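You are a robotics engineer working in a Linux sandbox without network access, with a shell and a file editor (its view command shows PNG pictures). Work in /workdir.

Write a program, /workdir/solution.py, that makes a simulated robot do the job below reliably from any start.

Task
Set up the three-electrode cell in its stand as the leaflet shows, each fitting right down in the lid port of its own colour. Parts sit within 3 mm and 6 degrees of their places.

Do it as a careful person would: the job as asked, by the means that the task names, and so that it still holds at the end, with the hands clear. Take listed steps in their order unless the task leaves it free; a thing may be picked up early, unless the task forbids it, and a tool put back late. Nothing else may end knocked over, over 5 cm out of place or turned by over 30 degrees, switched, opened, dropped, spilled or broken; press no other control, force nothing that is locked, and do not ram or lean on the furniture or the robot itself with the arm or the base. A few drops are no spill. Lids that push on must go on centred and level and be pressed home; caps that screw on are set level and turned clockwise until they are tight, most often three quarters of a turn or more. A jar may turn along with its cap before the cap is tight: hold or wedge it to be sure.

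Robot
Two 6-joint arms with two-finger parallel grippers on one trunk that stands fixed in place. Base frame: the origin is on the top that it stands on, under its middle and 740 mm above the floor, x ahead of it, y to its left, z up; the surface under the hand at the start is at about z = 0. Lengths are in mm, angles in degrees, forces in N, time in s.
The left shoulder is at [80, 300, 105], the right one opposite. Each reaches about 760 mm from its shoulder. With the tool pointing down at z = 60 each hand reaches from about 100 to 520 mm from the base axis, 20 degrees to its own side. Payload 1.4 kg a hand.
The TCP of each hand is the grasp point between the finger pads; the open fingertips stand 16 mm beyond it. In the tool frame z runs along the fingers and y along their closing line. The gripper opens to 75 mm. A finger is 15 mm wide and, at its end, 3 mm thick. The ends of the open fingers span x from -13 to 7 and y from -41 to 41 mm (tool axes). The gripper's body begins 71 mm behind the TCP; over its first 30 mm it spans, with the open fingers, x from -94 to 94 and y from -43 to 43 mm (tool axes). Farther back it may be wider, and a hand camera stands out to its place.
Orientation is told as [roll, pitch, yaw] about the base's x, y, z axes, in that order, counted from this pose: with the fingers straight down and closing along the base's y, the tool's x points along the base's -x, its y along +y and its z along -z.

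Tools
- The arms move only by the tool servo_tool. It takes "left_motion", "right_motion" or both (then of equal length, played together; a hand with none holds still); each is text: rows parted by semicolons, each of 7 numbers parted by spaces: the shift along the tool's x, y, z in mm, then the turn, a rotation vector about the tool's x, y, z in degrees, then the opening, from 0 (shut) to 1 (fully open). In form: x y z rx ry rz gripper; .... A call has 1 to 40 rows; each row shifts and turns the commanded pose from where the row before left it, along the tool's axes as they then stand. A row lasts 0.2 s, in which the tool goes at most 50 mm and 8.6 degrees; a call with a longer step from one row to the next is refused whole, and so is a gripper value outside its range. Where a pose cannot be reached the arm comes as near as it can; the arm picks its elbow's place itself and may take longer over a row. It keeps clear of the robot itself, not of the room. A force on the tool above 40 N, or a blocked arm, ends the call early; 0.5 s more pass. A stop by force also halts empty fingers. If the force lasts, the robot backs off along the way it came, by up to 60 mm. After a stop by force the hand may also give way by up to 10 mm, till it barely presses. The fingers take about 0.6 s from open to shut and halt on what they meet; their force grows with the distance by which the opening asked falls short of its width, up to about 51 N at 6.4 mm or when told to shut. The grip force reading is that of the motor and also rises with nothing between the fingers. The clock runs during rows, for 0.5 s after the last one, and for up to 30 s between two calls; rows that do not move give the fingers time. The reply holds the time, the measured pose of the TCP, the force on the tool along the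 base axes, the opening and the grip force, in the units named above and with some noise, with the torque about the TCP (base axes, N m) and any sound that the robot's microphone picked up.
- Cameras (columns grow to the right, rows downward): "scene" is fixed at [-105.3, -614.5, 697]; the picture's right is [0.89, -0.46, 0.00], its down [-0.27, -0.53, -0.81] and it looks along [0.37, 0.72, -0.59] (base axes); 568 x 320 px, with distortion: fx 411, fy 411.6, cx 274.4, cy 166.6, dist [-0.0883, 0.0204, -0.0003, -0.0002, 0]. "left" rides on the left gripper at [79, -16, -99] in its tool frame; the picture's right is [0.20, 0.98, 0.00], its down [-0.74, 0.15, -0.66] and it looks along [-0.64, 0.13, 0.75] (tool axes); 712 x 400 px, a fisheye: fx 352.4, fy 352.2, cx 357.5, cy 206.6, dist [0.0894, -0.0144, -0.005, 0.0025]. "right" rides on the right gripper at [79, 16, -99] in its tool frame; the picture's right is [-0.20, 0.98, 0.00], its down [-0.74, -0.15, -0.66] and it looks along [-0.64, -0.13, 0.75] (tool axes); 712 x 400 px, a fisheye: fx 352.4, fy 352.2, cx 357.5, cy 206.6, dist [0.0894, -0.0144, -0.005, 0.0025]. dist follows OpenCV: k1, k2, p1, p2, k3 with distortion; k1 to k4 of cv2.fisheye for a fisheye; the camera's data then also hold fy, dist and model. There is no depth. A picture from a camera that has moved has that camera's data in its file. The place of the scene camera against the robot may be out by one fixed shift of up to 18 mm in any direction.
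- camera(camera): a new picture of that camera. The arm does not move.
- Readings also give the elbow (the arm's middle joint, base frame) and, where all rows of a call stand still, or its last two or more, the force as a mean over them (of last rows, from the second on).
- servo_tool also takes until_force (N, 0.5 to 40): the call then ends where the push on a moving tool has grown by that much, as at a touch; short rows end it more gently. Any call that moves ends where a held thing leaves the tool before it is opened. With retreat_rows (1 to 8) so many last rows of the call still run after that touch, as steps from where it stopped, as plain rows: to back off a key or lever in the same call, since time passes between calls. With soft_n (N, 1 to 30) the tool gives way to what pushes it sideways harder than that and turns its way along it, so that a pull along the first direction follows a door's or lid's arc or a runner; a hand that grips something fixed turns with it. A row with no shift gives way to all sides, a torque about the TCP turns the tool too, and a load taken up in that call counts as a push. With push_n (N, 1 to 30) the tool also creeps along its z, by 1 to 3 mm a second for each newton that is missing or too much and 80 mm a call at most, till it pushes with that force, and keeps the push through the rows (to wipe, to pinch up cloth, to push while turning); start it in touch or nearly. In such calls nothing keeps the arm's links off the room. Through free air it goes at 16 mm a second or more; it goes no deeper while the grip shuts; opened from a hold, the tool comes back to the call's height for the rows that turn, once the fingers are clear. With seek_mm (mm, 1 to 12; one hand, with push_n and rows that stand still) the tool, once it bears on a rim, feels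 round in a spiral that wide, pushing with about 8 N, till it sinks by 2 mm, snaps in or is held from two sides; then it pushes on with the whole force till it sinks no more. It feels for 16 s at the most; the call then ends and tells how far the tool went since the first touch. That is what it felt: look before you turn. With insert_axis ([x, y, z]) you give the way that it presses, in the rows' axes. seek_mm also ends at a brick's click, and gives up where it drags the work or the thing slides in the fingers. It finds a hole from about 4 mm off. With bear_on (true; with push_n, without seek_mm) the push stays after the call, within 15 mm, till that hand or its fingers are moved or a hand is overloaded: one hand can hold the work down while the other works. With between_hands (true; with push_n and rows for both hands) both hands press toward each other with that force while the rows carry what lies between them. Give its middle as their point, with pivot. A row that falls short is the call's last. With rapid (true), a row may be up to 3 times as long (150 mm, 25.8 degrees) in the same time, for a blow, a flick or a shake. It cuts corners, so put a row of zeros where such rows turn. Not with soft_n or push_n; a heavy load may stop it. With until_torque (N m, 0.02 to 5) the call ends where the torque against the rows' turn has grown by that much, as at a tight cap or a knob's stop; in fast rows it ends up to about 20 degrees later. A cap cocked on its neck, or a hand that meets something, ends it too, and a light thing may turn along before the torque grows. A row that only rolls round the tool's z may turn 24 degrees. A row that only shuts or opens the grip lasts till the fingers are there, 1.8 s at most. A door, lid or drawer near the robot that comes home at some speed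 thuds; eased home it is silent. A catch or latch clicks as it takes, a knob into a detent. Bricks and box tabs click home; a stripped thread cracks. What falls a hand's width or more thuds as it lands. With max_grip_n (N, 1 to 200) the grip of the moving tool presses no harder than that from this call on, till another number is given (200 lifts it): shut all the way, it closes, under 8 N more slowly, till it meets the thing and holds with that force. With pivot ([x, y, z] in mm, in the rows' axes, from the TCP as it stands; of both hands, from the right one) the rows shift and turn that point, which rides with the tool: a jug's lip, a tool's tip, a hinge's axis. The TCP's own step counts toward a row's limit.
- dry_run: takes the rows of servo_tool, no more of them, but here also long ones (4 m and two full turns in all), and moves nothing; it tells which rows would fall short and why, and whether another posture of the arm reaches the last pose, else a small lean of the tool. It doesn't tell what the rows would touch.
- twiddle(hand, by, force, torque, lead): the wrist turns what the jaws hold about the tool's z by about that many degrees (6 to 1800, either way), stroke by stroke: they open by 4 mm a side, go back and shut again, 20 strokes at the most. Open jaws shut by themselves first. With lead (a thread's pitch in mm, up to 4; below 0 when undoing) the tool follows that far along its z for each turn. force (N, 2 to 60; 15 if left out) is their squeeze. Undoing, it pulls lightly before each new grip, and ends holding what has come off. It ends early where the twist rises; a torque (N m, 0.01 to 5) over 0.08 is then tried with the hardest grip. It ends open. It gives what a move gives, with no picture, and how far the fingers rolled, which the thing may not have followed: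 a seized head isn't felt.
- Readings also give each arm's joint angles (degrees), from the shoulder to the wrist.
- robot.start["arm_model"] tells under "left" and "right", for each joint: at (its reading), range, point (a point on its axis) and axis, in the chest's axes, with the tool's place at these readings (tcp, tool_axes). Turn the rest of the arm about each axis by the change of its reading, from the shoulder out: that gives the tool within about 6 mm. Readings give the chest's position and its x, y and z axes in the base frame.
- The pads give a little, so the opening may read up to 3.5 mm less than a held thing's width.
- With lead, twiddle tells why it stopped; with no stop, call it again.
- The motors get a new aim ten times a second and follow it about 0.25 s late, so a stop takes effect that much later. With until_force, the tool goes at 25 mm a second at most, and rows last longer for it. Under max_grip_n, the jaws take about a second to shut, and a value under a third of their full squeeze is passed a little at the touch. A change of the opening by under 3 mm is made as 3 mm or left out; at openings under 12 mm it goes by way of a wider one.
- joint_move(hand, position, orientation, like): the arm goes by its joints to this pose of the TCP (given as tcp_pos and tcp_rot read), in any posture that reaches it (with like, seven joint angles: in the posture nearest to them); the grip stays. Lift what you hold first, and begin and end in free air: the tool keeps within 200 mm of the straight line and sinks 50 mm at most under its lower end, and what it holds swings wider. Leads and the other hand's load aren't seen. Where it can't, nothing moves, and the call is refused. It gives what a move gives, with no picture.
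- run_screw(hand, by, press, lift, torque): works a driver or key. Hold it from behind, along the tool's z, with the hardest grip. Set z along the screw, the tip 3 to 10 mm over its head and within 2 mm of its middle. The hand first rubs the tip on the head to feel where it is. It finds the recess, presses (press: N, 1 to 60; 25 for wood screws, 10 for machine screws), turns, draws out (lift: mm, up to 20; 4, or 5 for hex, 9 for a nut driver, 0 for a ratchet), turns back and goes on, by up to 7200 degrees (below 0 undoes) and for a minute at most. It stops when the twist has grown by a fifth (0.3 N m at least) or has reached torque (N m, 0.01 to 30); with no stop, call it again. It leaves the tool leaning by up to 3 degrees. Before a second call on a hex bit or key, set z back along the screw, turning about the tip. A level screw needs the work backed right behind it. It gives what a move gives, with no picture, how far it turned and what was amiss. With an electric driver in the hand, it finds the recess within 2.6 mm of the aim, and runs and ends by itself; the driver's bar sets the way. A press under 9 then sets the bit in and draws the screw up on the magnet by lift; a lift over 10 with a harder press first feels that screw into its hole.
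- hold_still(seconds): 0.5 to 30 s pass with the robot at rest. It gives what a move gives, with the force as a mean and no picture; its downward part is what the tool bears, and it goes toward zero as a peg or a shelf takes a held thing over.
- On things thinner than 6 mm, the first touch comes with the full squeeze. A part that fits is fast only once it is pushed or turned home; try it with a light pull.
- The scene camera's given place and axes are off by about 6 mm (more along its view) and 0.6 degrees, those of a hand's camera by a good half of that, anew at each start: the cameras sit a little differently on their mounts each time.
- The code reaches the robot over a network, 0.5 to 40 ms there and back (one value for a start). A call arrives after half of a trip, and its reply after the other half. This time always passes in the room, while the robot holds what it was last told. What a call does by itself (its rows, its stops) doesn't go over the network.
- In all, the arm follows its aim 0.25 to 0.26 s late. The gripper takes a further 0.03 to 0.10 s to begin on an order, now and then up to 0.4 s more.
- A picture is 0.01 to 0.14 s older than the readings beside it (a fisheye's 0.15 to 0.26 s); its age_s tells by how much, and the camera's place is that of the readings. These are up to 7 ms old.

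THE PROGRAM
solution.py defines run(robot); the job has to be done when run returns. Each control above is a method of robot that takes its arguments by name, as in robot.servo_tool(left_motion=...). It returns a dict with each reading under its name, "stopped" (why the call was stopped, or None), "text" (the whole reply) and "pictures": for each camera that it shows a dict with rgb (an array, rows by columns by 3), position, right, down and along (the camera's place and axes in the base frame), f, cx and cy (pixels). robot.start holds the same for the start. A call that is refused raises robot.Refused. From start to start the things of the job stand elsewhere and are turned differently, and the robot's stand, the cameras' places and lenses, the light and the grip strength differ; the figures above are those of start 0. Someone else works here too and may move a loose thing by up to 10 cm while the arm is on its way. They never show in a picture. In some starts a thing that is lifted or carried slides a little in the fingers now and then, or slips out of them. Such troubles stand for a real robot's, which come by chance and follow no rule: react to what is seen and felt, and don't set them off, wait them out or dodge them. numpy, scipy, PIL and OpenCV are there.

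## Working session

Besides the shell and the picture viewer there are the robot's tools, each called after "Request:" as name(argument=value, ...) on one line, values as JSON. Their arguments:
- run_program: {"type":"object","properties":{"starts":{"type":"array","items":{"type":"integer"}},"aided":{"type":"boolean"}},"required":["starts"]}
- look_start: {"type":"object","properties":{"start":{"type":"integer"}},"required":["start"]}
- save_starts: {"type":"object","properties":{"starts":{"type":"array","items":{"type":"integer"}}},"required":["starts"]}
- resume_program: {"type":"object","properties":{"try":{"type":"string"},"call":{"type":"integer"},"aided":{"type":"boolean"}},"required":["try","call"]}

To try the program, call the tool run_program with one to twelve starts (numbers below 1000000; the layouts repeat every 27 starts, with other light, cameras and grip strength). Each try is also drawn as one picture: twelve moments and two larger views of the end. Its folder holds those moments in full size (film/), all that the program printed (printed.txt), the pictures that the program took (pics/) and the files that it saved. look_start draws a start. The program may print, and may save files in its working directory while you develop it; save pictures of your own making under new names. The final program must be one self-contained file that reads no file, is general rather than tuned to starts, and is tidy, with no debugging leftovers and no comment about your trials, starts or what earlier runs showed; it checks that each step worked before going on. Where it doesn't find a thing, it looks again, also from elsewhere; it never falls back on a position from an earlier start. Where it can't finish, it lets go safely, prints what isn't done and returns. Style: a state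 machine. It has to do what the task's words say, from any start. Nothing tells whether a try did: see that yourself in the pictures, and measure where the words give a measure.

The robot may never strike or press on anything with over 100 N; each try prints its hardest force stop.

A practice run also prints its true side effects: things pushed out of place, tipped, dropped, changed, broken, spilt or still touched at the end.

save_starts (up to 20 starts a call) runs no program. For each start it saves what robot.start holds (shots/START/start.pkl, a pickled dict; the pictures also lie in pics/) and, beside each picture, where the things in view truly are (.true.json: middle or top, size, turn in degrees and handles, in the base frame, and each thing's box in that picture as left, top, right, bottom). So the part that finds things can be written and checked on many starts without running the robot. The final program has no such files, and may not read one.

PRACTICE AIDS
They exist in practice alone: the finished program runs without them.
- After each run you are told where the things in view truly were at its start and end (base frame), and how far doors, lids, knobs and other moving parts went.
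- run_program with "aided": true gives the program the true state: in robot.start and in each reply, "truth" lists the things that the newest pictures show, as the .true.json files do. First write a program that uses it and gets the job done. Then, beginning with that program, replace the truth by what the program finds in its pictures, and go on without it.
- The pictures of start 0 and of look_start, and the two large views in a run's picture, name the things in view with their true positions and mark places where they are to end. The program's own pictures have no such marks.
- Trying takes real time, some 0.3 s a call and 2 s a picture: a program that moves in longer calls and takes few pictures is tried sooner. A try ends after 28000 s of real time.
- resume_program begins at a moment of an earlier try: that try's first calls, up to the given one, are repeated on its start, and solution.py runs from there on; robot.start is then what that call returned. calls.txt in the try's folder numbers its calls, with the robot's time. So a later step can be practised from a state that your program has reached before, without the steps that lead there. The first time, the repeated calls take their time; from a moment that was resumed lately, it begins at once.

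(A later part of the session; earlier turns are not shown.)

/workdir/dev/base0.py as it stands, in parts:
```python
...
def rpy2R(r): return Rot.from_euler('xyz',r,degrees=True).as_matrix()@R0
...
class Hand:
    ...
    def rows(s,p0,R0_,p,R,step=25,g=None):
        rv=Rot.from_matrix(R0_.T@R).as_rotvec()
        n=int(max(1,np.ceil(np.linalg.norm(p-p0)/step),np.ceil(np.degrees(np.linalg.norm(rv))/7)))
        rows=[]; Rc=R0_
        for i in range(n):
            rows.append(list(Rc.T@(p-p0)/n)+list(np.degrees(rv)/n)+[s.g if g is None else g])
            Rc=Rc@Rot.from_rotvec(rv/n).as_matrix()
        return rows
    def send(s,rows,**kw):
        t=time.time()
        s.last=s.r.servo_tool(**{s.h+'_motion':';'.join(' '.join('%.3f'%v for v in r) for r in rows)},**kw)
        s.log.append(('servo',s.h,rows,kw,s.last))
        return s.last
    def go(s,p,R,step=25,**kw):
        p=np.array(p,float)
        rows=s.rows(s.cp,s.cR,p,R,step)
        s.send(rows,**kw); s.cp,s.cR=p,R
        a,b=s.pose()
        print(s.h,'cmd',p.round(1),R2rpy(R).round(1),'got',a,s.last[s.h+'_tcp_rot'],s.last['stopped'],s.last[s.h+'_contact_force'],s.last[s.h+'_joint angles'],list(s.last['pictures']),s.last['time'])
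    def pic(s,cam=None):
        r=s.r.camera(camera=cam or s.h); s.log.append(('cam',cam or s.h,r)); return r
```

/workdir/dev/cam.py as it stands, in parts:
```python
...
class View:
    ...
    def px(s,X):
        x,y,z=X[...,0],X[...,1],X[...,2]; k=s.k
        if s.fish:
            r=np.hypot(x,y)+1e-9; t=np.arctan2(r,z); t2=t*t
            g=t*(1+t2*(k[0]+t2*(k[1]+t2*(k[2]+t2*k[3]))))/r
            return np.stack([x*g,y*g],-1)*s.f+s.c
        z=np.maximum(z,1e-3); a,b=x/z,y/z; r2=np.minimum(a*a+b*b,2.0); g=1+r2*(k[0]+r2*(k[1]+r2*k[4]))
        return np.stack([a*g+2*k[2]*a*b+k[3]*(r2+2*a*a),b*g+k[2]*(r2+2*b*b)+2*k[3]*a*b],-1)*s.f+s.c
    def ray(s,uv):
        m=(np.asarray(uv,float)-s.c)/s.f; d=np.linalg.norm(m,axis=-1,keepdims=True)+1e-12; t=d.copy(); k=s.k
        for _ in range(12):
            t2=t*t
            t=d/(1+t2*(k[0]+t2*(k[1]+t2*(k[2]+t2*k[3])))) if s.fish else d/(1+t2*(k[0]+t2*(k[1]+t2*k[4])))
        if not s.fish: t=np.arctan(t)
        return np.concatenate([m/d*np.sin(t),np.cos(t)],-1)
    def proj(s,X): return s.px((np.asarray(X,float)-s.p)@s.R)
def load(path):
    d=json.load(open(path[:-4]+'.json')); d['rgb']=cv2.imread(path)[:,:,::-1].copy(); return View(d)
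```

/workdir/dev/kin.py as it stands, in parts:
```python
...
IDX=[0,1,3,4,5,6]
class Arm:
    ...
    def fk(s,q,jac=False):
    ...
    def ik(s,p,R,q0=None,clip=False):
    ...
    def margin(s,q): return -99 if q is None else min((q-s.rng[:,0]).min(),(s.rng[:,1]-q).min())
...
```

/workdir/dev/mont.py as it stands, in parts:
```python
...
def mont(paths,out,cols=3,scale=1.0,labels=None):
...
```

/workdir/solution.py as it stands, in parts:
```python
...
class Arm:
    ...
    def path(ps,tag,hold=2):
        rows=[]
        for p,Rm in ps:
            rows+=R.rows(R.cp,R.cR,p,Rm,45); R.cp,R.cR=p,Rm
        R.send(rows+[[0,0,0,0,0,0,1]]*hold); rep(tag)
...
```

View /tmp/m1.png

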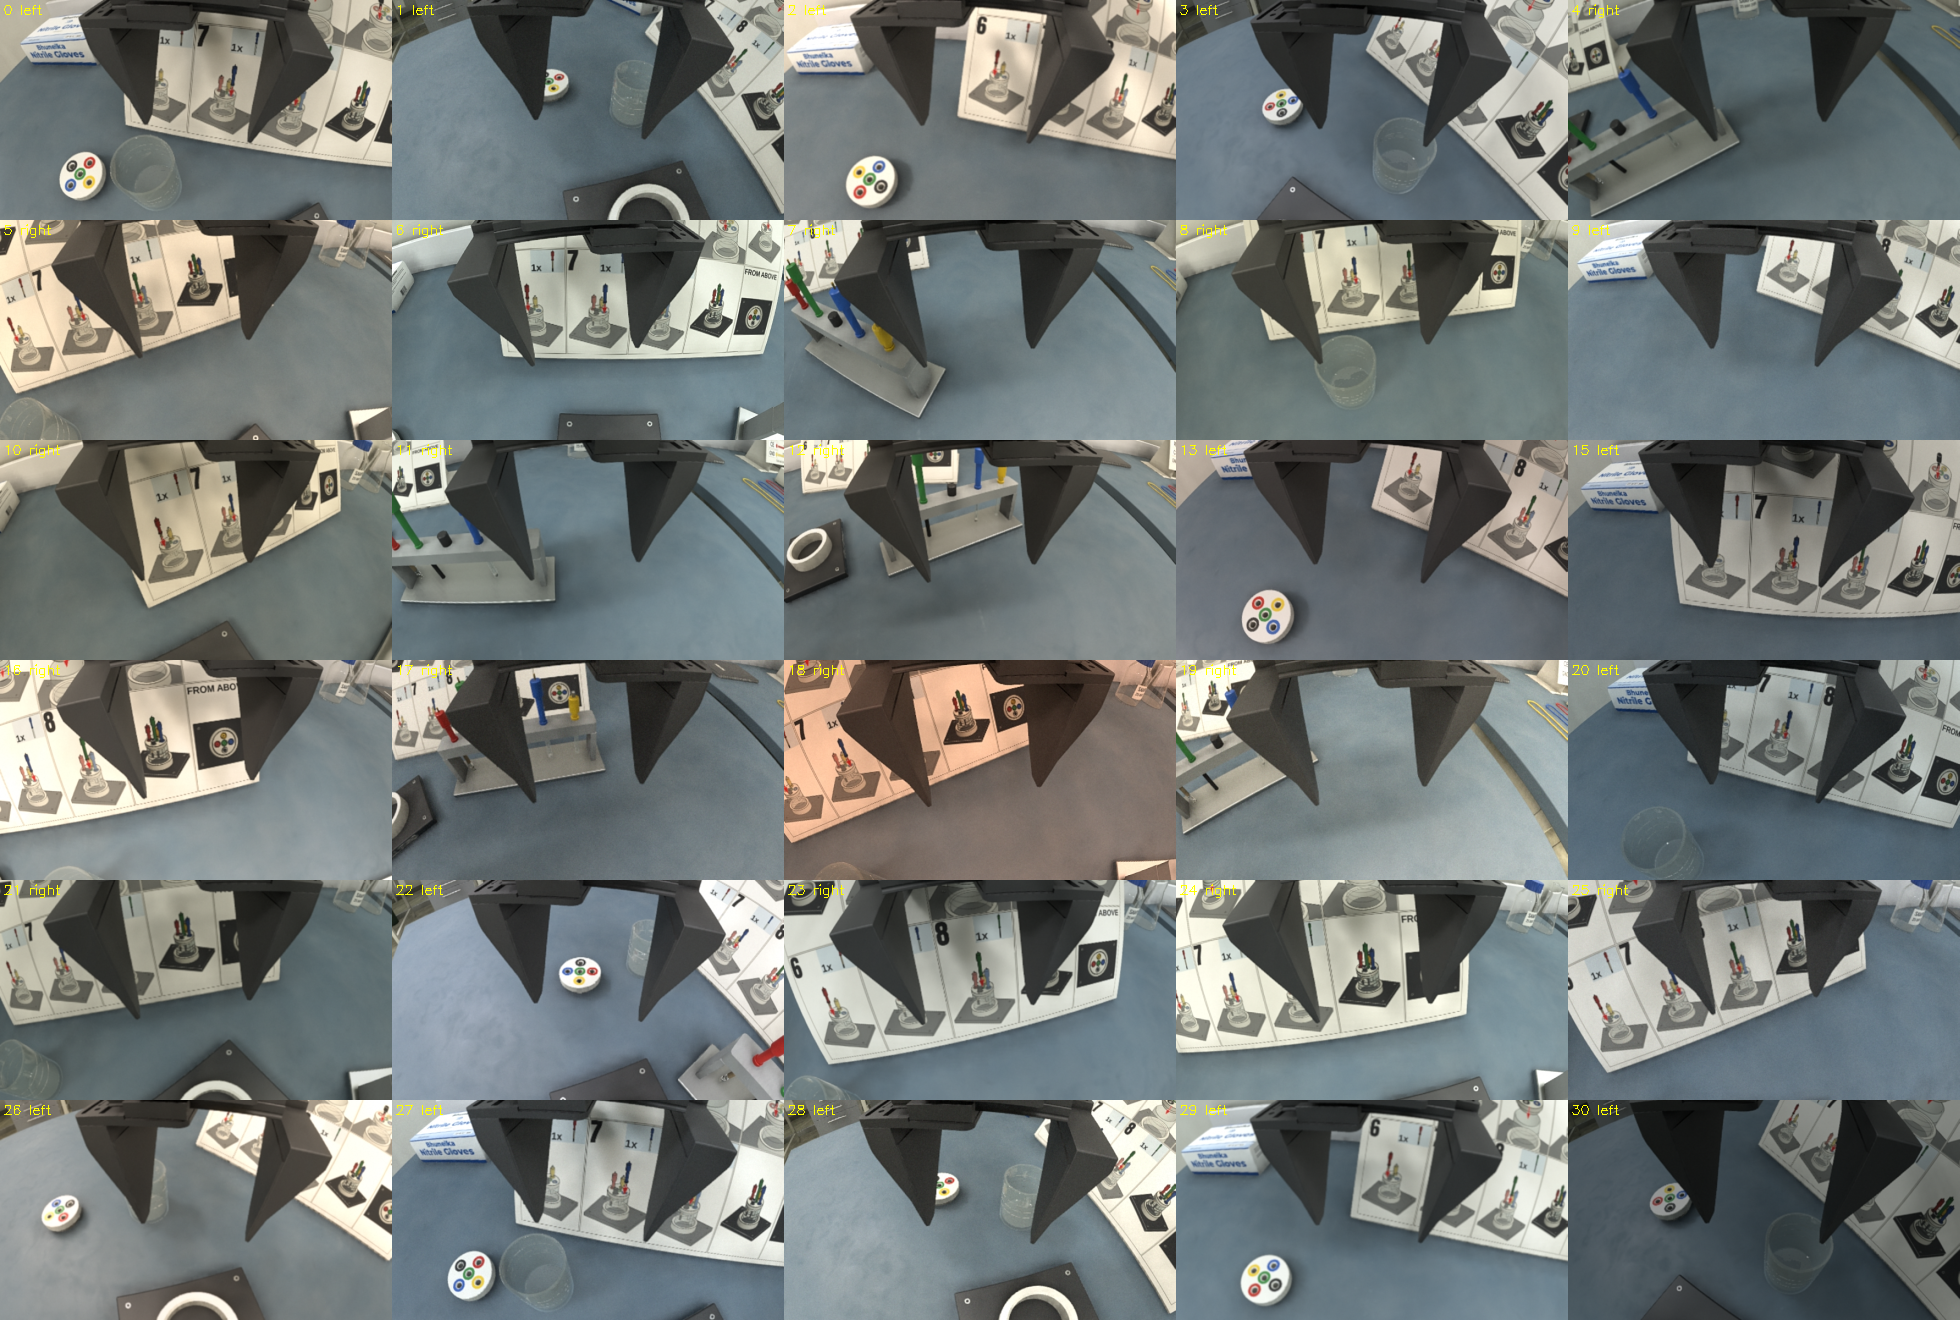

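```bash
cd /workdir; (cat dev/base0.py; sed -n '/^IDX/,/^if __name__/p' dev/kin.py | head -n -1; cat) > solution.py <<'E'
def look(h,cam,target,down=14,side=0):
    d=np.array(target,float)-cam; yaw=np.degrees(np.arctan2(d[1],d[0]))+(-11.5 if h=='left' else 11.5)+side
    tilt=49.5+np.degrees(np.arctan2(d[2],np.hypot(d[0],d[1])))+down
    R=rpy2R([0,-tilt,yaw]); off=np.array([79,-16 if h=='left' else 16,-99.])
    return np.array(cam)-R@off,R
def run(robot):
    log=[]; rng=np.random.default_rng(1)
    T={t['name']:t for t in robot.start['truth']}
    S=np.array(T['cell stand']['centre'])
    H={h:Hand(robot,h,log) for h in ('left','right')}
    A={h:Arm(robot.start,h) for h in H}
    for h in H:
        b=A[h].pt[0]; p=H[h].cp; az=np.arctan2(p[1]-b[1],p[0]-b[0])
        H[h].g=0
        H[h].go([b[0]+300*np.cos(az),b[1]+300*np.sin(az),215],rpy2R([0,-20,np.degrees(az)]))
        H[h].go([b[0]+200*np.cos(az),b[1]+200*np.sin(az),215],rpy2R([0,-20,np.degrees(az)]))
    w='left' if S[1]>0 else 'right'; o='right' if S[1]>0 else 'left'
    def qgo(h,q,qa):
        hd=H[h]; n=int(max(1,np.abs(q-qa).max()/4))+1; rows=[]
        for k in range(1,n+1):
            p,Rm=A[h].fk(qa+(q-qa)*k/n); rows+=hd.rows(hd.cp,hd.cR,p,Rm,45); hd.cp,hd.cR=p,Rm
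        rows+=[[0,0,0,0,0,0,0]]*3
        for i in range(0,len(rows),40): hd.send(rows[i:i+40])
    for h,n in ((w,22),(o,8)):
        a=A[h]; qn=a.ik(H[h].cp,H[h].cR); done=0
        for it in range(100000):
            if done>=n: break
            d=rng.uniform(120,330); el=np.radians(rng.uniform(20,70)); az=rng.uniform(-np.pi,np.pi)
            cam=S+d*np.array([np.cos(el)*np.cos(az),np.cos(el)*np.sin(az),np.sin(el)])
            p,R=look(h,cam,S,rng.uniform(0,12),rng.uniform(-25,25))
            R=R@Rot.from_rotvec([0,0,rng.uniform(-25,25)],degrees=True).as_matrix()
            r=np.hypot(*(p-a.pt[0])[:2]); rc=np.hypot(*(cam-a.pt[0])[:2])
            near=np.linalg.norm(p[:2]-S[:2])<90
            if p[2]<(95 if near and h==w else 195) or p[0]>350 or p[0]<120 or cam[0]>340 or cam[0]<120 or r<130 or rc<110: continue
            if cam[2]<(140 if near and h==w else 210): continue
            if h==o and abs(p[1]-A[w].pt[0][1])<150: continue
            q=a.ik(p,R,qn)
            if a.margin(q)<4: continue
            qgo(h,q,qn); qn=q; H[h].pic(); done+=1
            if h==w and done%7==0:
                for sg in (1,-1):
                    qgo(h,q+3*sg,q); qgo(h,q,q+3*sg); H[h].pic()
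        if h==w:
            q=a.ik(a.pt[0]*[1,1,0]+[100,200*np.sign(S[1]),215],rpy2R([0,-20,63*np.sign(S[1])]),qn); qgo(h,q,qn)
    H[h].pic('scene')
    pickle.dump((robot.start,log),open('log.pkl','wb'))
E
```

```text
(no output)
```

Request:
run_program(starts=[2,18,15], aided=true)

```text
start 2: the program ran to its end; ended at 176 s after 71 calls; force stops 0; side effects: none; picture: runs/008_start2/film.png
truly, at the start (base frame, mm): cell stand middle [230.0, 159.0, 18.0], turned 130.0 degrees; glass cell middle [234.0, 329.0, 35.0], turned -68.0 degrees; cell lid middle [366.0, 405.0, 10.0], turned -14.0 degrees; port stopper middle [143.0, -88.0, 77.0], turned -71.0 degrees; gas tube middle [169.0, -164.0, 66.0], turned -71.0 degrees; counter electrode middle [117.0, -13.0, 73.0], turned -71.0 degrees; reference electrode middle [156.0, -126.0, 80.0], turned -71.0 degrees; working electrode middle [130.0, -51.0, 87.0], turned -71.0 degrees; cap middle [610.0, -310.0, 129.0], turned -80.0 degrees; lab bottle middle [610.0, -310.0, 68.0], turned -80.0 degrees; leaflet middle [560.0, 115.0, 133.0], turned -96.0 degrees; conical flask middle [610.0, -430.0, 73.0], turned -90.0 degrees; electrode holder middle [143.0, -88.0, 39.0], turned -71.0 degrees; box of nitrile gloves middle [610.0, 650.0, 33.0], turned -86.0 degrees
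truly, at the end (base frame, mm): cell stand middle [230.0, 159.0, 18.0], turned 130.0 degrees; glass cell middle [234.0, 329.0, 35.0], turned -68.0 degrees; cell lid middle [366.0, 405.0, 10.0], turned -14.0 degrees; port stopper middle [143.0, -88.0, 77.0], turned -71.0 degrees; gas tube middle [169.0, -164.0, 66.0], turned -71.0 degrees; counter electrode middle [117.0, -13.0, 73.0], turned -71.0 degrees; reference electrode middle [156.0, -126.0, 80.0], turned -71.0 degrees; working electrode middle [130.0, -51.0, 87.0], turned -71.0 degrees; electrode holder middle [143.0, -88.0, 39.0], turned -71.0 degrees; leaflet middle [560.0, 115.0, 133.0], turned -96.0 degrees; lab bottle middle [610.0, -310.0, 68.0], turned -80.0 degrees; conical flask middle [610.0, -430.0, 73.0], turned -90.0 degrees
left cmd [360.1 295.  215. ] [  0. -20.  -1.] got [361.  295.  213.7] [-0.6, -19.5, -0.1] None [0.7, 1.1, 0.4] [0.6, 1.2, 0.0, 82.6, 76.7, 89.5, 0.5] [] 1.6
left cmd [260.1 296.7 215. ] [  0. -20.  -1.] got [267.5 296.7 219.2] [-0.6, -21.4, -0.4] None [2.1, 2.3, 3.7] [0.4, -19.6, 0.0, 98.6, 79.5, 89.4, 0.0] [] 2.9
right cmd [ 360.1 -295.4  215. ] [ -0.  -20.    0.9] got [ 359.3 -294.7  216.6] [0.7, -19.3, 0.3] None [4.2, -1.2, 5.9] [0.6, 1.2, 0.0, 81.9, 77.6, 89.5, 0.4] [] 4.4
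right cmd [ 260.1 -296.9  215. ] [ -0.  -20.    0.9] got [ 266.4 -296.7  217.8] [0.5, -21.1, 0.3] None [1.5, -1.0, 3.3] [0.5, -19.7, 0.0, 99.1, 79.5, 89.6, 0.2] [] 5.9

start 18: the program ran to its end; ended at 157 s after 70 calls; force stops 0; side effects: none; picture: runs/008_start18/film.png
truly, at the start (base frame, mm): cell stand middle [234.0, -291.0, 18.0], turned 174.0 degrees; glass cell middle [341.0, -166.0, 35.0], turned -8.0 degrees; cell lid middle [229.0, -108.0, 10.0], turned 123.0 degrees; gas tube middle [223.0, -613.0, 66.0], turned -111.0 degrees; counter electrode middle [280.0, -464.0, 73.0], turned -111.0 degrees; reference electrode middle [237.0, -576.0, 80.0], turned -111.0 degrees; working electrode middle [266.0, -501.0, 87.0], turned -111.0 degrees; leaflet middle [569.0, -203.0, 133.0], turned -72.0 degrees; box of nitrile gloves middle [660.0, 200.0, 33.0], turned -86.0 degrees; electrode holder middle [251.0, -538.0, 39.0], turned -111.0 degrees
truly, at the end (base frame, mm): cell stand middle [234.0, -291.0, 18.0], turned 174.0 degrees; glass cell middle [341.0, -166.0, 35.0], turned -8.0 degrees; port stopper middle [251.0, -538.0, 77.0], turned -111.0 degrees; gas tube middle [223.0, -613.0, 66.0], turned -111.0 degrees; counter electrode middle [280.0, -464.0, 73.0], turned -111.0 degrees; reference electrode middle [237.0, -576.0, 80.0], turned -111.0 degrees; working electrode middle [266.0, -501.0, 87.0], turned -111.0 degrees; electrode holder middle [251.0, -538.0, 39.0], turned -111.0 degrees; box of nitrile gloves middle [660.0, 200.0, 33.0], turned -86.0 degrees
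left cmd [359.9 294.9 215. ] [  0. -20.  -1.] got [360.3 293.7 215. ] [-0.8, -19.6, -0.3] None [2.7, -0.9, 2.7] [0.8, 1.0, 0.0, 82.5, 76.9, 89.3, 0.5] [] 1.6
left cmd [259.9 296.7 215. ] [  0. -20.  -1.] got [265.4 295.7 217.7] [-0.7, -21.3, -0.5] None [1.8, -0.9, 3.4] [0.7, -20.0, 0.0, 99.3, 79.4, 89.4, 0.1] [] 2.9
right cmd [ 359.9 -295.1  215. ] [  0.  -20.    0.9] got [ 360.  -294.1  215.1] [0.7, -19.3, 0.1] None [3.4, -1.5, 4.1] [0.7, 1.2, 0.0, 82.3, 77.2, 89.5, 0.6] [] 4.4
right cmd [ 259.9 -296.7  215. ] [  0.  -20.    0.9] got [ 264.4 -295.2  219.5] [0.5, -21.1, 0.5] None [1.2, -1.2, 4.3] [1.0, -20.0, 0.0, 98.8, 80.0, 89.7, 0.5] [] 5.7

start 15: the program ran to its end; ended at 160 s after 69 calls; force stops 0; side effects: none; picture: runs/008_start15/film.png
truly, at the start (base frame, mm): cell stand middle [201.0, 155.0, 18.0], turned 81.0 degrees; glass cell middle [296.0, 309.0, 35.0], turned 119.0 degrees; cell lid middle [273.0, 414.0, 10.0], turned 169.0 degrees; port stopper middle [174.0, -115.0, 77.0], turned -77.0 degrees; gas tube middle [192.0, -193.0, 66.0], turned -77.0 degrees; counter electrode middle [155.0, -38.0, 73.0], turned -77.0 degrees; reference electrode middle [183.0, -154.0, 80.0], turned -77.0 degrees; working electrode middle [164.0, -77.0, 87.0], turned -77.0 degrees; leaflet middle [518.0, 206.0, 133.0], turned -83.0 degrees; cap middle [610.0, -310.0, 129.0], turned -80.0 degrees; lab bottle middle [610.0, -310.0, 68.0], turned -80.0 degrees; conical flask middle [610.0, -430.0, 73.0], turned -90.0 degrees; electrode holder middle [174.0, -115.0, 39.0], turned -77.0 degrees; box of nitrile gloves middle [610.0, 650.0, 33.0], turned -86.0 degrees
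truly, at the end (base frame, mm): cell stand middle [201.0, 155.0, 18.0], turned 81.0 degrees; glass cell middle [296.0, 309.0, 35.0], turned 119.0 degrees; cell lid middle [273.0, 414.0, 10.0], turned 169.0 degrees; port stopper middle [174.0, -115.0, 77.0], turned -77.0 degrees; gas tube middle [192.0, -193.0, 66.0], turned -77.0 degrees; counter electrode middle [155.0, -38.0, 73.0], turned -77.0 degrees; reference electrode middle [183.0, -154.0, 80.0], turned -77.0 degrees; working electrode middle [164.0, -77.0, 87.0], turned -77.0 degrees; electrode holder middle [174.0, -115.0, 39.0], turned -77.0 degrees; cap middle [610.0, -310.0, 129.0], turned -80.0 degrees; lab bottle middle [610.0, -310.0, 68.0], turned -80.0 degrees; conical flask middle [610.0, -430.0, 73.0], turned -90.0 degrees
left cmd [360.  295.1 215. ] [  0. -20.  -1.] got [357.2 294.6 219.1] [-0.6, -19.6, -0.4] None [3.3, -0.3, 5.3] [0.8, 0.6, 0.0, 81.9, 77.8, 89.5, 0.4] [] 1.4
left cmd [260.  296.8 215. ] [  0. -20.  -1.] got [264.2 296.8 218.3] [-0.4, -21.2, -0.8] None [1.1, 0.5, 2.9] [0.6, -20.2, 0.0, 99.2, 79.7, 89.5, -0.1] [] 2.7
right cmd [ 360.  -294.9  215. ] [ -0.  -20.    0.9] got [ 359.4 -294.1  217.9] [0.8, -19.5, 0.1] None [3.0, -0.1, 5.1] [0.7, 1.1, 0.0, 81.8, 77.6, 89.4, 0.6] [] 4.2
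right cmd [ 260.  -296.5  215. ] [ -0.  -20.    0.9] got [ 263.6 -295.9  217.6] [0.7, -21.0, 0.3] None [1.5, 0.9, 3.4] [0.5, -20.0, 0.0, 99.3, 79.8, 89.4, 0.3] [] 5.5
```

```bash
cd /workdir; ls runs
```

```text
002_start1
004_start0
005_start0
006_start0
007_start0
008_start15
008_start18
008_start2
```

```bash
cd /workdir; cat > dev/edge.py <<'E'
import sys,pickle; sys.path.insert(0,'dev')
from cam import *; from kin import rpy2R, Arm, IDX; from mont import mont
np.set_printoptions(precision=2,suppress=True,linewidth=200)
def pose(p,R): M=np.eye(4); M[:3,:3]=R; M[:3,3]=p; return M
def upright(x,y,z,yaw): return pose([x,y,z],Rot.from_euler('z',yaw,degrees=True).as_matrix())
def inv(M): return np.linalg.inv(M)
def app(M,X): return X@M[:3,:3].T+M[:3,3]
def delta(d): return pose(d[:3],Rot.from_rotvec(d[3:]).as_matrix())
LUM=np.array([.33,.4,.27])
def circle(c,r,n,w,sign=1):
    a=np.arange(n)*2*np.pi/n; O=np.c_[np.cos(a),np.sin(a),0*a]
    return np.c_[np.array(c)+r*O,np.c_[-O[:,1],O[:,0],0*a],O*sign,np.tile(w,(n,1))]
def line(a,b,out,n,w):
    a=np.array(a,float);b=np.array(b,float); s=(np.arange(n)+.5)/n; t=(b-a)/np.linalg.norm(b-a)
    return np.c_[a+s[:,None]*(b-a),np.tile(np.r_[t,out,w],(n,1))]
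def facing(E,eye): return ((eye-E[:,:3])*E[:,6:9]).sum(1)>0
def hid_cyl(P,eye,c,r,z0,z1):
    d=eye-P; dz=np.where(np.abs(d[:,2])<1e-6,1e-6,d[:,2])
    ta,tb=(z0-P[:,2])/dz,(z1-P[:,2])/dz
    lo,hi=np.maximum(np.minimum(ta,tb),0.002),np.minimum(np.maximum(ta,tb),1)
    o=P[:,:2]-c; t=np.clip(-(o*d[:,:2]).sum(1)/((d[:,:2]**2).sum(1)+1e-9),lo,np.maximum(hi,lo))
    return (hi>lo)&(np.linalg.norm(o+t[:,None]*d[:,:2],axis=1)<r)
GS=dict(h=15,R=37,r=29.5,H=35,sx=60,sy=45,sr=3,sh=15.5,ch=1.5,b=0.0)
def stand(eye,g=GS):
    Es=[]; keep=[]
    def add(E,k): Es.append(E); keep.append(k&np.ones(len(E),bool))
    E=circle([0,0,g['H']],g['R'],72,LUM); add(E,((eye-E[:,:3])*E[:,6:9]).sum(1)<-10)
    E=circle([0,0,g['h']],g['R'],72,LUM); add(E,((eye-E[:,:3])*E[:,6:9]).sum(1)>10)
    def bore(P):
        d=eye-P; t=(g['H']-g['ch']-P[:,2])/d[:,2]; return np.linalg.norm(P[:,:2]+t[:,None]*d[:,:2],axis=1)
    E=circle([0,0,g['h']],g['r'],72,LUM,-1); add(E,bore(E[:,:3])<g['r']-2)
    E=circle([0,0,g['H']-g['ch']],g['r'],72,LUM,-1); d=eye-E[:,:3]; t=(g['h']-E[:,2])/d[:,2]
    add(E,np.linalg.norm(E[:,:2]+t[:,None]*d[:,:2],axis=1)<g['r']-2)
    for sx,sy in ((1,1),(1,-1),(-1,1),(-1,-1)):
        E=circle([sx*g['sx'],sy*g['sy'],g['sh']],g['sr'],10,LUM); add(E,~hid_cyl(E[:,:3],eye,[0,0],g['R']+3,15,38))
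    for o,a,b in (([1,0,0],[70,-52],[70,52]),([-1,0,0],[-70,-52],[-70,52]),([0,1,0],[-67,55],[67,55]),([0,-1,0],[-67,-55],[67,-55])):
        near=(eye-np.r_[a,0])@o>0; z=0 if near else g['h']
        E=line(a+[z],b+[z],o,24,-LUM); add(E,~hid_cyl(E[:,:3],eye,[0,0],g['R']+3,15,38)&(not near))
    return np.vstack(Es),np.concatenate(keep)
def finger_mask(v,Mtool,w):
    m=np.zeros((v.h,v.w),np.uint8)
    sec=[(19,-8,6,4.5),(-8,-30,8,10),(-60,-70,15,30),(-75,-70,15,30)]
    for sg in (1,-1):
        for a,b in zip(sec,sec[1:]):
            P=np.array([[x,sg*(w/2+y),z] for z,x0,x1,t in (a,b) for x in (x0,x1) for y in (-1,t)])
            cv2.fillConvexPoly(m,cv2.convexHull(v.proj(app(Mtool,P)).astype(np.int32)),1)
    P=np.array([[x,y,-60] for x in (-70,15) for y in np.linspace(-70,70,8)]+[[15,y,-100] for y in (-70,70)])
    cv2.fillConvexPoly(m,cv2.convexHull(v.proj(app(Mtool,P)).astype(np.int32)),1)
    return cv2.dilate(m,np.ones((15,15),np.uint8))>0
def prep(v):
    v.img=cv2.GaussianBlur(v.rgb.astype(np.float32),(0,0),0.6)
    if not hasattr(v,'mask'): v.mask=np.zeros((v.h,v.w),bool)
def geom(v,M,E):
    P=app(M,E[:,:3]); u=v.px(P); t=v.px(P+0.1*E[:,3:6]@M[:3,:3].T)-u; t/=np.linalg.norm(t,axis=1)[:,None]+1e-12
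    n=np.c_[-t[:,1],t[:,0]]; o=v.px(P+0.1*E[:,6:9]@M[:3,:3].T)-u
    return u,n*np.sign((n*o).sum(1))[:,None],t
def measure(v,M,E,rng):
    u,n,t=geom(v,M,E); s=np.arange(-rng-1,rng+1.01,0.5)
    pr=0
    for k in (-1,0,1):
        q=(u[:,None]+s[None,:,None]*n[:,None]+k*t[:,None]).astype(np.float32)
        pr=pr+cv2.remap(v.img,q[...,0],q[...,1],cv2.INTER_CUBIC,borderMode=cv2.BORDER_REPLICATE)/3
    g=pr[:,:-2]-pr[:,2:]; s=s[1:-1]; W=E[:,9:12]
    sc=np.where((np.abs(W).sum(1)>0)[:,None],(g*W[:,None]).sum(2),np.linalg.norm(g,axis=2)/1.7)
    pk=(sc[:,1:-1]>=sc[:,:-2])&(sc[:,1:-1]>=sc[:,2:])
    k=np.argmax(np.where(pk,sc[:,1:-1],0)*np.exp(-0.5*(s[1:-1]/(0.7*rng))**2),1)+1; i=np.arange(len(u))
    a,b,c=sc[i,k-1],sc[i,k],sc[i,k+1]; off=s[k]+0.25*(a-c)/np.minimum(a-2*b+c,-1e-6)
    ui=np.round(u).astype(int); ins=(ui[:,0]>2)&(ui[:,0]<v.w-3)&(ui[:,1]>2)&(ui[:,1]<v.h-3)
    ins[ins]&=~v.mask[ui[ins,1],ui[ins,0]]
    ok=ins&pk[i,k-1]&(b>2.0)
    return u+off[:,None]*n,n,ok,b,ins
def fit(v,M,model,ranges=(12,8,5,3,2,2),prior=(30,0.1)):
    M0=M; x=np.zeros(7); Pi=np.diag(np.r_[[prior[0]]*3,[prior[1]]*3,0.3]**-2.)
    for rng in ranges:
        M=M0@delta(x[:6]); E,keep=model(inv(M)[:3,3]); idx=np.flatnonzero(keep); E=E[keep]
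        m,n,ok,st,ins=measure(v,M,E,rng); E,m,n,st,idx=E[ok],m[ok],n[ok],st[ok],idx[ok]
        if len(E)<10: return None
        sg=np.sign(E[:,9:12].sum(1))
        f=lambda x:((v.px(app(M0@delta(x[:6]),E[:,:3]))-m)*n).sum(1)+x[6]*sg
        for it in range(4):
            r=f(x); J=np.array([(f(x+1e-4*e)-r)/1e-4 for e in np.eye(7)]).T
            w=1/(1+(r/(0.2*rng))**2)**2/0.3**2
            H=J.T@(J*w[:,None]); x=x-np.linalg.solve(H+Pi,J.T@(w*r)+Pi@x)
    r=f(x); return dict(M=M0@delta(x[:6]),H=H,r=r,m=m,n=n,idx=idx,frac=(np.abs(r)<0.7).sum()/max(ins.sum(),1),b=x[6],sg=sg)
def draw(v,M,model,s=2,box=True):
    im=cv2.resize(v.rgb[:,:,::-1],None,fx=s,fy=s,interpolation=cv2.INTER_CUBIC)
    E,keep=model(inv(M)[:3,3]); u=v.px(app(M,E[keep,:3]))
    for p in u: cv2.circle(im,tuple(((p*s+(s-1)/2)*16).astype(int)),16,(0,0,255),-1,cv2.LINE_AA,4)
    return im[::-1,::-1].copy()
def views(run):
    start,log=pickle.load(open(f'runs/{run}/log.pkl','rb')); last=start; out=[]
    for e in log:
        if e[0]=='servo': last=e[4]
        elif e[1]!='scene':
            h=e[1]; v=View(e[2]['pictures'][h]); v.hand=h; v.last=last
            v.tool=pose(last[h+'_tcp_pos'],rpy2R(last[h+'_tcp_rot'])); v.q=np.array(last[h+'_joint angles'])[IDX]
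            v.mask=finger_mask(v,v.tool,last[h+'_gripper_width']); prep(v); v.M=pose(v.p,v.R); out.append(v)
    return start,out
def coarse(v,M,model,span=60):
    E,keep=model(inv(M)[:3,3]); E=E[keep]; u,n,t=geom(v,M,E)
    L=np.log(cv2.GaussianBlur(v.img@LUM.astype(np.float32),(0,0),2.0)+20); gx,gy=cv2.Sobel(L,cv2.CV_32F,1,0),cv2.Sobel(L,cv2.CV_32F,0,1); gx[v.mask]=0; gy[v.mask]=0
    sg=np.sign(E[:,9:12].sum(1)); best=(-1e9,)
    d=np.stack(np.meshgrid(np.arange(-span,span+1,2),np.arange(-span,span+1,2)),-1).reshape(-1,1,2); c=u.mean(0)
    for sc in (0.88,0.94,1,1.06,1.12):
        q=(c+(u-c)*sc+d).astype(np.float32)
        g=-(cv2.remap(gx,q[...,0],q[...,1],cv2.INTER_LINEAR)*n[:,0]+cv2.remap(gy,q[...,0],q[...,1],cv2.INTER_LINEAR)*n[:,1])*sg
        s=np.tanh(g*2).sum(1); k=s.argmax()
        if s[k]>best[0]: best=(s[k],d[k,0],sc)
    X=app(M,E[:,:3].mean(0)); M=M.copy(); M[:3,3]+=v.ray(v.px(X)+best[1])*np.linalg.norm(X)/best[2]-X
    return M
if __name__=='__main__':
  for run in sys.argv[1:]:
    start,vs=views(run); t={t['name']:t for t in start['truth']}['cell stand']; S=upright(*t['centre'][:2],0,t['yaw'])
    ims=[]; res=[]
    for v in vs:
        M=coarse(v,inv(v.M)@S,stand); F=fit(v,M,stand,(8,5,4,3,2,2))
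        if F is None: print('none'); continue
        Ct=S@inv(F['M']); print(v.hand,'frac %.2f rms %.2f b %.2f'%(F['frac'],np.median(np.abs(F['r'])),F['b']),'dp',Ct[:3,3]-v.p,'dR',Rot.from_matrix(Ct[:3,:3]@v.R.T).as_rotvec(degrees=True),v.q)
        im=draw(v,F['M'],stand,1); im[v.mask[::-1,::-1]]//=2; ims.append(im); res.append(F)
    mont(ims[:16],'/tmp/m1.png',4,0.7); pickle.dump(res,open(f'/tmp/{run}.pkl','wb'))
E
python3 dev/edge.py 008_start2
```

```text
left frac 0.81 rms 0.16 b 0.30 dp [-10.52  -7.35  -1.47] dR [-0.64 -3.83 -2.75] [ 29.7  -4.1 109.7  76.9  85.   64.1]
left frac 0.80 rms 0.13 b 0.51 dp [ -6.98 -11.15   0.98] dR [-1.99 -2.46 -3.15] [ 45.   -9.4 115.3  76.9  97.  -59.9]
left frac 0.83 rms 0.17 b 0.31 dp [-9.48 -7.63 -3.05] dR [-1.6  -3.06 -2.91] [46.2  5.3 99.8 77.  86.  48.4]
left frac 0.90 rms 0.15 b 0.35 dp [-7.52 -8.45 -0.37] dR [-2.77 -2.65 -2.59] [ 42.6  -0.4 110.6  71.4  93.3 -63.6]
left frac 0.76 rms 0.17 b 0.84 dp [-6.   -5.7   0.14] dR [-1.77 -2.43 -3.29] [ 30.3  -1.6 112.   81.9  83.2  34.1]
left frac 0.80 rms 0.18 b 0.22 dp [-7.53 -6.25 -3.3 ] dR [-3.04 -3.41 -2.5 ] [ 37.3 -15.3 115.3  82.1  91.5 -52.2]
left frac 0.87 rms 0.11 b 0.35 dp [-7.49 -7.49 -3.66] dR [-2.81 -2.95 -2.94] [ 47.2  -4.9 115.2  74.1  91.5 -37.9]
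left frac 0.89 rms 0.12 b 0.39 dp [-8.32 -8.09 -3.95] dR [-2.88 -2.98 -3.12] [ 47.8  -3.8 115.   74.3  92.1 -36.8]
left frac 0.89 rms 0.14 b 0.40 dp [-7.27 -7.68 -3.57] dR [-3.12 -2.83 -2.97] [ 47.2  -5.  113.5  73.2  91.2 -37.9]
left frac 0.61 rms 0.34 b 0.27 dp [-18.39 -12.46  -7.74] dR [ 0.34 -6.71 -1.68] [ 26.3  -8.  121.7  73.6  77.3  41.6]
left frac 0.75 rms 0.18 b 0.34 dp [-12.25  -8.38   2.36] dR [-1.66 -2.9  -2.82] [ 44.  -17.8 124.4  72.8  87.6  81.3]
left frac 0.80 rms 0.12 b 0.33 dp [-5.38 -7.92 -0.95] dR [-2.63 -3.27 -3.27] [ 37.7 -16.3 121.8  73.3  88.2 -59.6]
left frac 0.79 rms 0.16 b 0.09 dp [ -2.77 -13.07   2.35] dR [-2.18 -0.41 -3.3 ] [  50.8   -9.6  110.    74.5   96.1 -105.5]
left frac 0.78 rms 0.16 b 0.29 dp [-10.73  -7.18  -3.06] dR [-1.66 -3.41 -3.17] [ 39.7  -0.9 108.6  76.8  87.3  49.1]
left frac 0.83 rms 0.17 b 0.23 dp [-10.56  -9.11  -7.53] dR [-2.72 -3.32 -2.92] [ 51.1  -1.7 108.9  80.4  90.9 -12.7]
left frac 0.77 rms 0.20 b 0.17 dp [ -5.   -11.22   2.97] dR [-2.65 -0.88 -2.76] [  49.    -9.4  113.2   72.7   95.3 -104.9]
left frac 0.76 rms 0.19 b 0.22 dp [ -4.93 -13.14   3.3 ] dR [-2.23 -1.07 -3.56] [  48.9   -9.7  114.7   73.    96.3 -105. ]
left frac 0.81 rms 0.17 b 0.24 dp [-5.6  -9.83  4.12] dR [-2.67 -1.41 -2.7 ] [  48.   -10.7  113.4   71.3   95.2 -106.2]
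left frac 0.78 rms 0.18 b 0.25 dp [-10.64  -7.42  -2.01] dR [-1.1  -3.49 -3.16] [ 36.8  -4.2 112.8  71.7  89.1  48.7]
left frac 0.81 rms 0.16 b 0.33 dp [-9.   -7.71 -5.52] dR [-3.04 -2.61 -2.72] [ 48.5  -5.4 112.   81.9  98.8 -34.1]
left frac 0.81 rms 0.17 b 0.32 dp [-11.69  -7.09  -1.88] dR [-0.82 -3.85 -3.25] [ 27.8  -0.3 112.   74.5  81.1  61.7]
left frac 0.51 rms 0.22 b -0.09 dp [-14.34  22.57  -1.68] dR [-6.58 -4.18 -1.2 ] [ 40.3  -6.7 111.3  76.4  80.7  93. ]
left frac 0.72 rms 0.15 b 0.48 dp [-9.7  -8.73  7.26] dR [-2.21 -2.19 -2.45] [ 45.9  -3.2 111.6  70.8  91.   88.7]
left frac 0.76 rms 0.19 b 0.36 dp [-12.01  -7.9   -1.66] dR [-0.83 -4.02 -2.91] [ 30.3  -9.3 114.6  75.5  82.8  57.2]
left frac 0.79 rms 0.23 b 0.96 dp [-2.87 -6.44 -0.17] dR [-2.68 -0.76 -2.8 ] [ 42.3   6.  108.6  81.1  89.8  21.2]
left frac 0.74 rms 0.21 b 0.92 dp [-5.69 -6.51  1.62] dR [-2.91 -0.83 -3.19] [ 43.4   7.8 108.3  82.5  91.   21.4]
left frac 0.69 rms 0.22 b 0.61 dp [ -5.8  -10.48  -3.91] dR [-2.   -1.99 -2.05] [ 42.5   6.1 107.1  81.1  89.9  20.1]
left frac 0.81 rms 0.18 b 0.31 dp [-6.65 -9.03  3.77] dR [-2.55 -1.25 -2.36] [  52.5   -8.5  118.7   66.    99.9 -100.9]
```

View /tmp/m1.png

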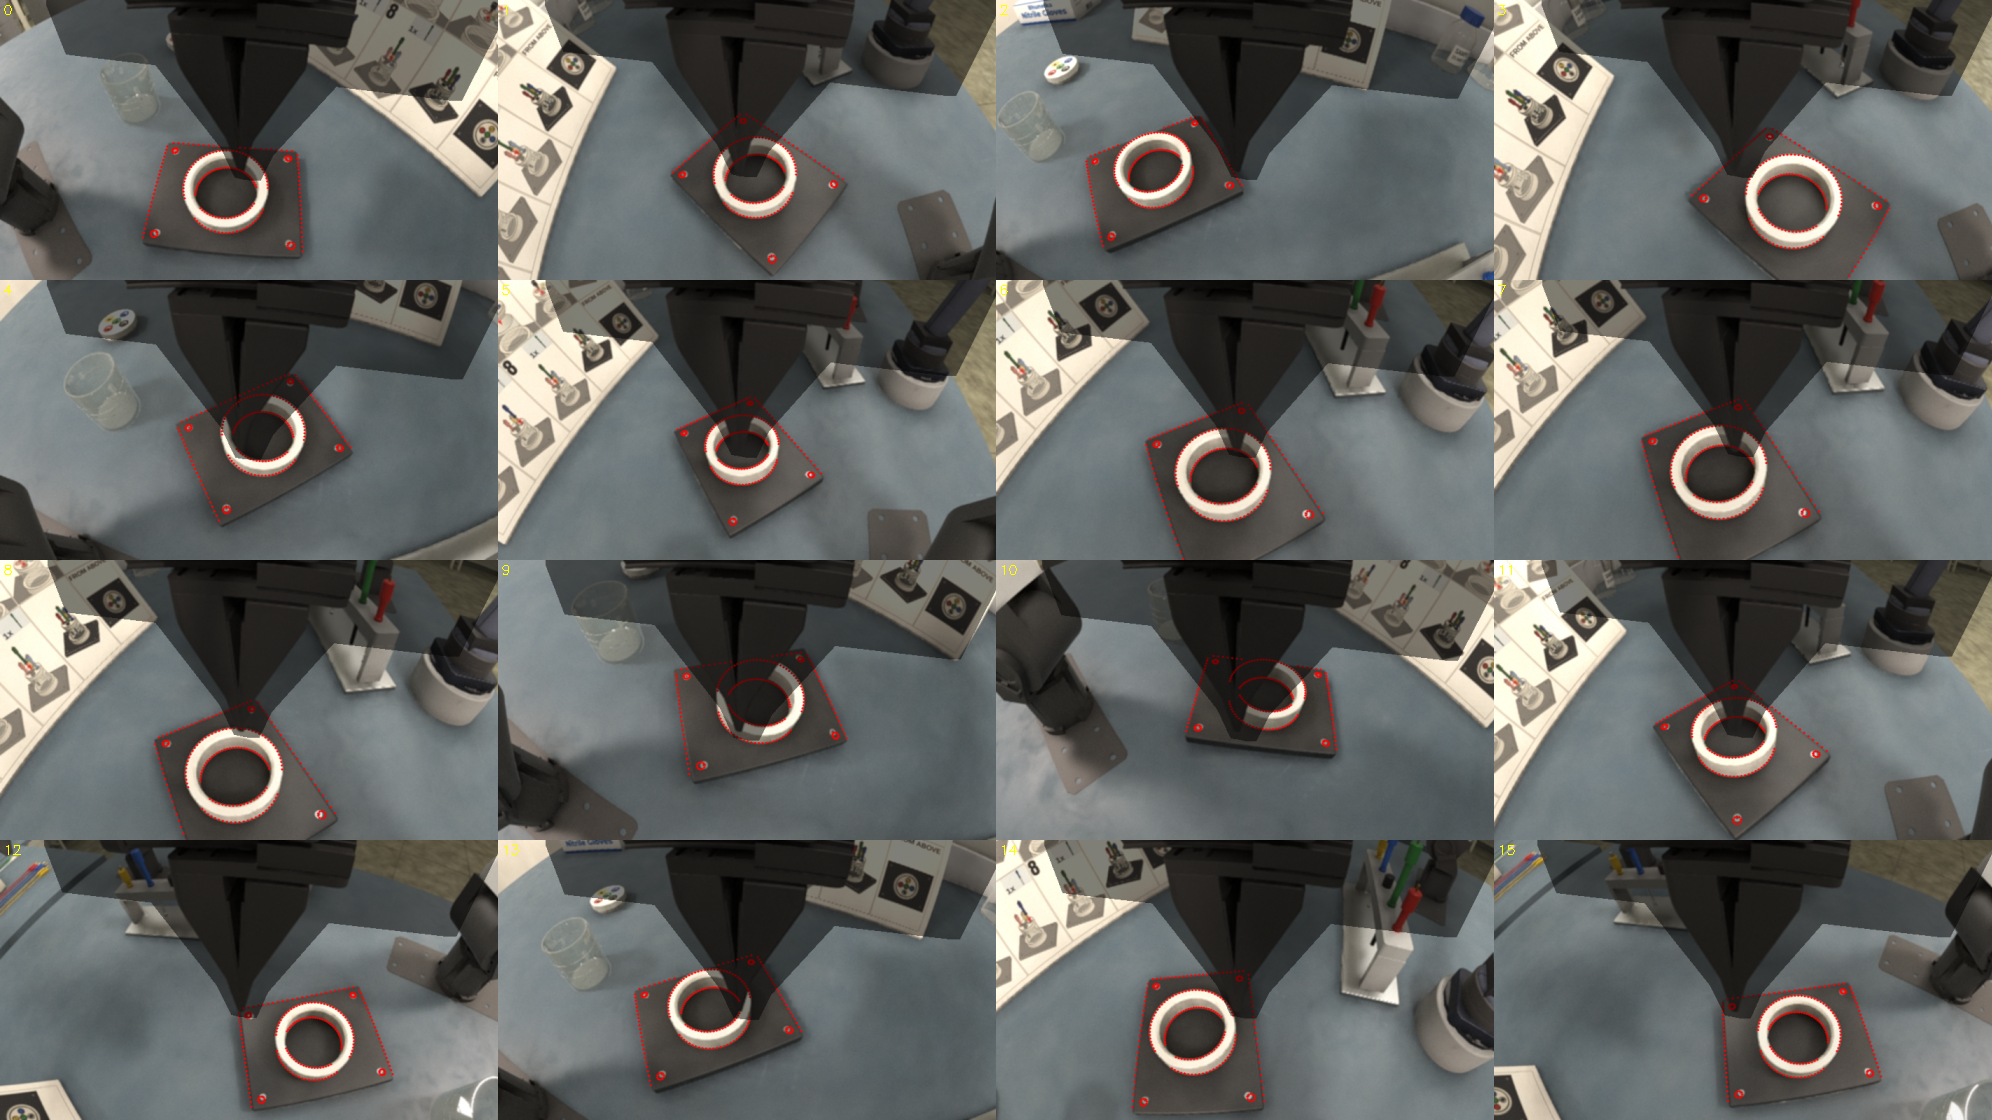

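```bash
cd /workdir; cat > dev/geo.py <<'E'
from edge import *
def refine(vs,Ms,model,g,keys,iters=4,ranges=(4,3,2,2),minfrac=0.6):
    g=dict(g)
    for it in range(iters):
        A=np.zeros((len(keys),)*2); b=np.zeros(len(keys)); rr=[]
        for i,v in enumerate(vs):
            F=fit(v,Ms[i],lambda e:model(e,g),ranges)
            if F is None or F['frac']<minfrac: continue
            M=Ms[i]=F['M']; eye=inv(M)[:3,3]
            def res(gg,d):
                E=model(eye,gg)[0][F['idx']]
                return ((v.px(app(M@delta(d[:6]),E[:,:3]))-F['m'])*F['n']).sum(1)+(F['b']+d[6])*F['sg']
            r=res(g,np.zeros(7)); w=1/(1+(r/0.5)**2)**2
            Jp=np.array([(res(g,1e-4*e)-r)/1e-4 for e in np.eye(7)]).T
            Jg=np.array([(res({**g,k:g[k]+1e-3},np.zeros(7))-r)/1e-3 for k in keys]).T
            Hi=np.linalg.inv(Jp.T@(Jp*w[:,None])+1e-4*np.eye(7)); Jr=Jg-Jp@Hi@(Jp.T@(Jg*w[:,None]))
            A+=Jr.T@(Jr*w[:,None]); b+=Jr.T@(w*r); rr.append(np.median(np.abs(r)))
        d=-np.linalg.solve(A+0.1*np.eye(len(keys)),b)
        for k,x in zip(keys,d): g[k]+=x
        print(len(rr),'%.3f'%np.mean(rr),{k:round(float(g[k]),2) for k in keys})
    return g
if __name__=='__main__':
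    vs=[];Ms=[]
    for run in ('008_start2','008_start18','008_start15'):
        start,vv=views(run); t={t['name']:t for t in start['truth']}['cell stand']; S=upright(*t['centre'][:2],0,t['yaw'])
        for v in vv:
            F=fit(v,coarse(v,inv(v.M)@S,stand),stand,(8,5,4,3,2,2))
            if F: vs.append(v); Ms.append(F['M'])
    g=refine(vs,Ms,stand,GS,['h','R','r','sx','sy','sr','sh','ch'],8)
    ims=[]
    for i in range(0,len(vs),9):
        im=draw(vs[i],Ms[i],lambda e:stand(e,g),3); c=(np.array([712,400])-vs[i].px(Ms[i][:3,3]))*3
        ims.append(cv2.getRectSubPix(im,(650,600),tuple(c.astype(float)-[0,50])))
    mont(ims[:9],'/tmp/m1.png',3)
E
cd /workdir; PYTHONPATH=dev python3 dev/geo.py
```

```text
Traceback (most recent call last):
  File "/workdir/dev/geo.py", line 1, in <module>
    from edge import *
  File "/workdir/dev/edge.py", line 2, in <module>
    from cam import *; from kin import rpy2R, Arm, IDX; from mont import mont
    ^^^^^^^^^^^^^^^^^
  File "/workdir/dev/cam.py", line 1, in <module>
    import numpy as np, cv2, json
ModuleNotFoundError: No module named 'cv2'
```

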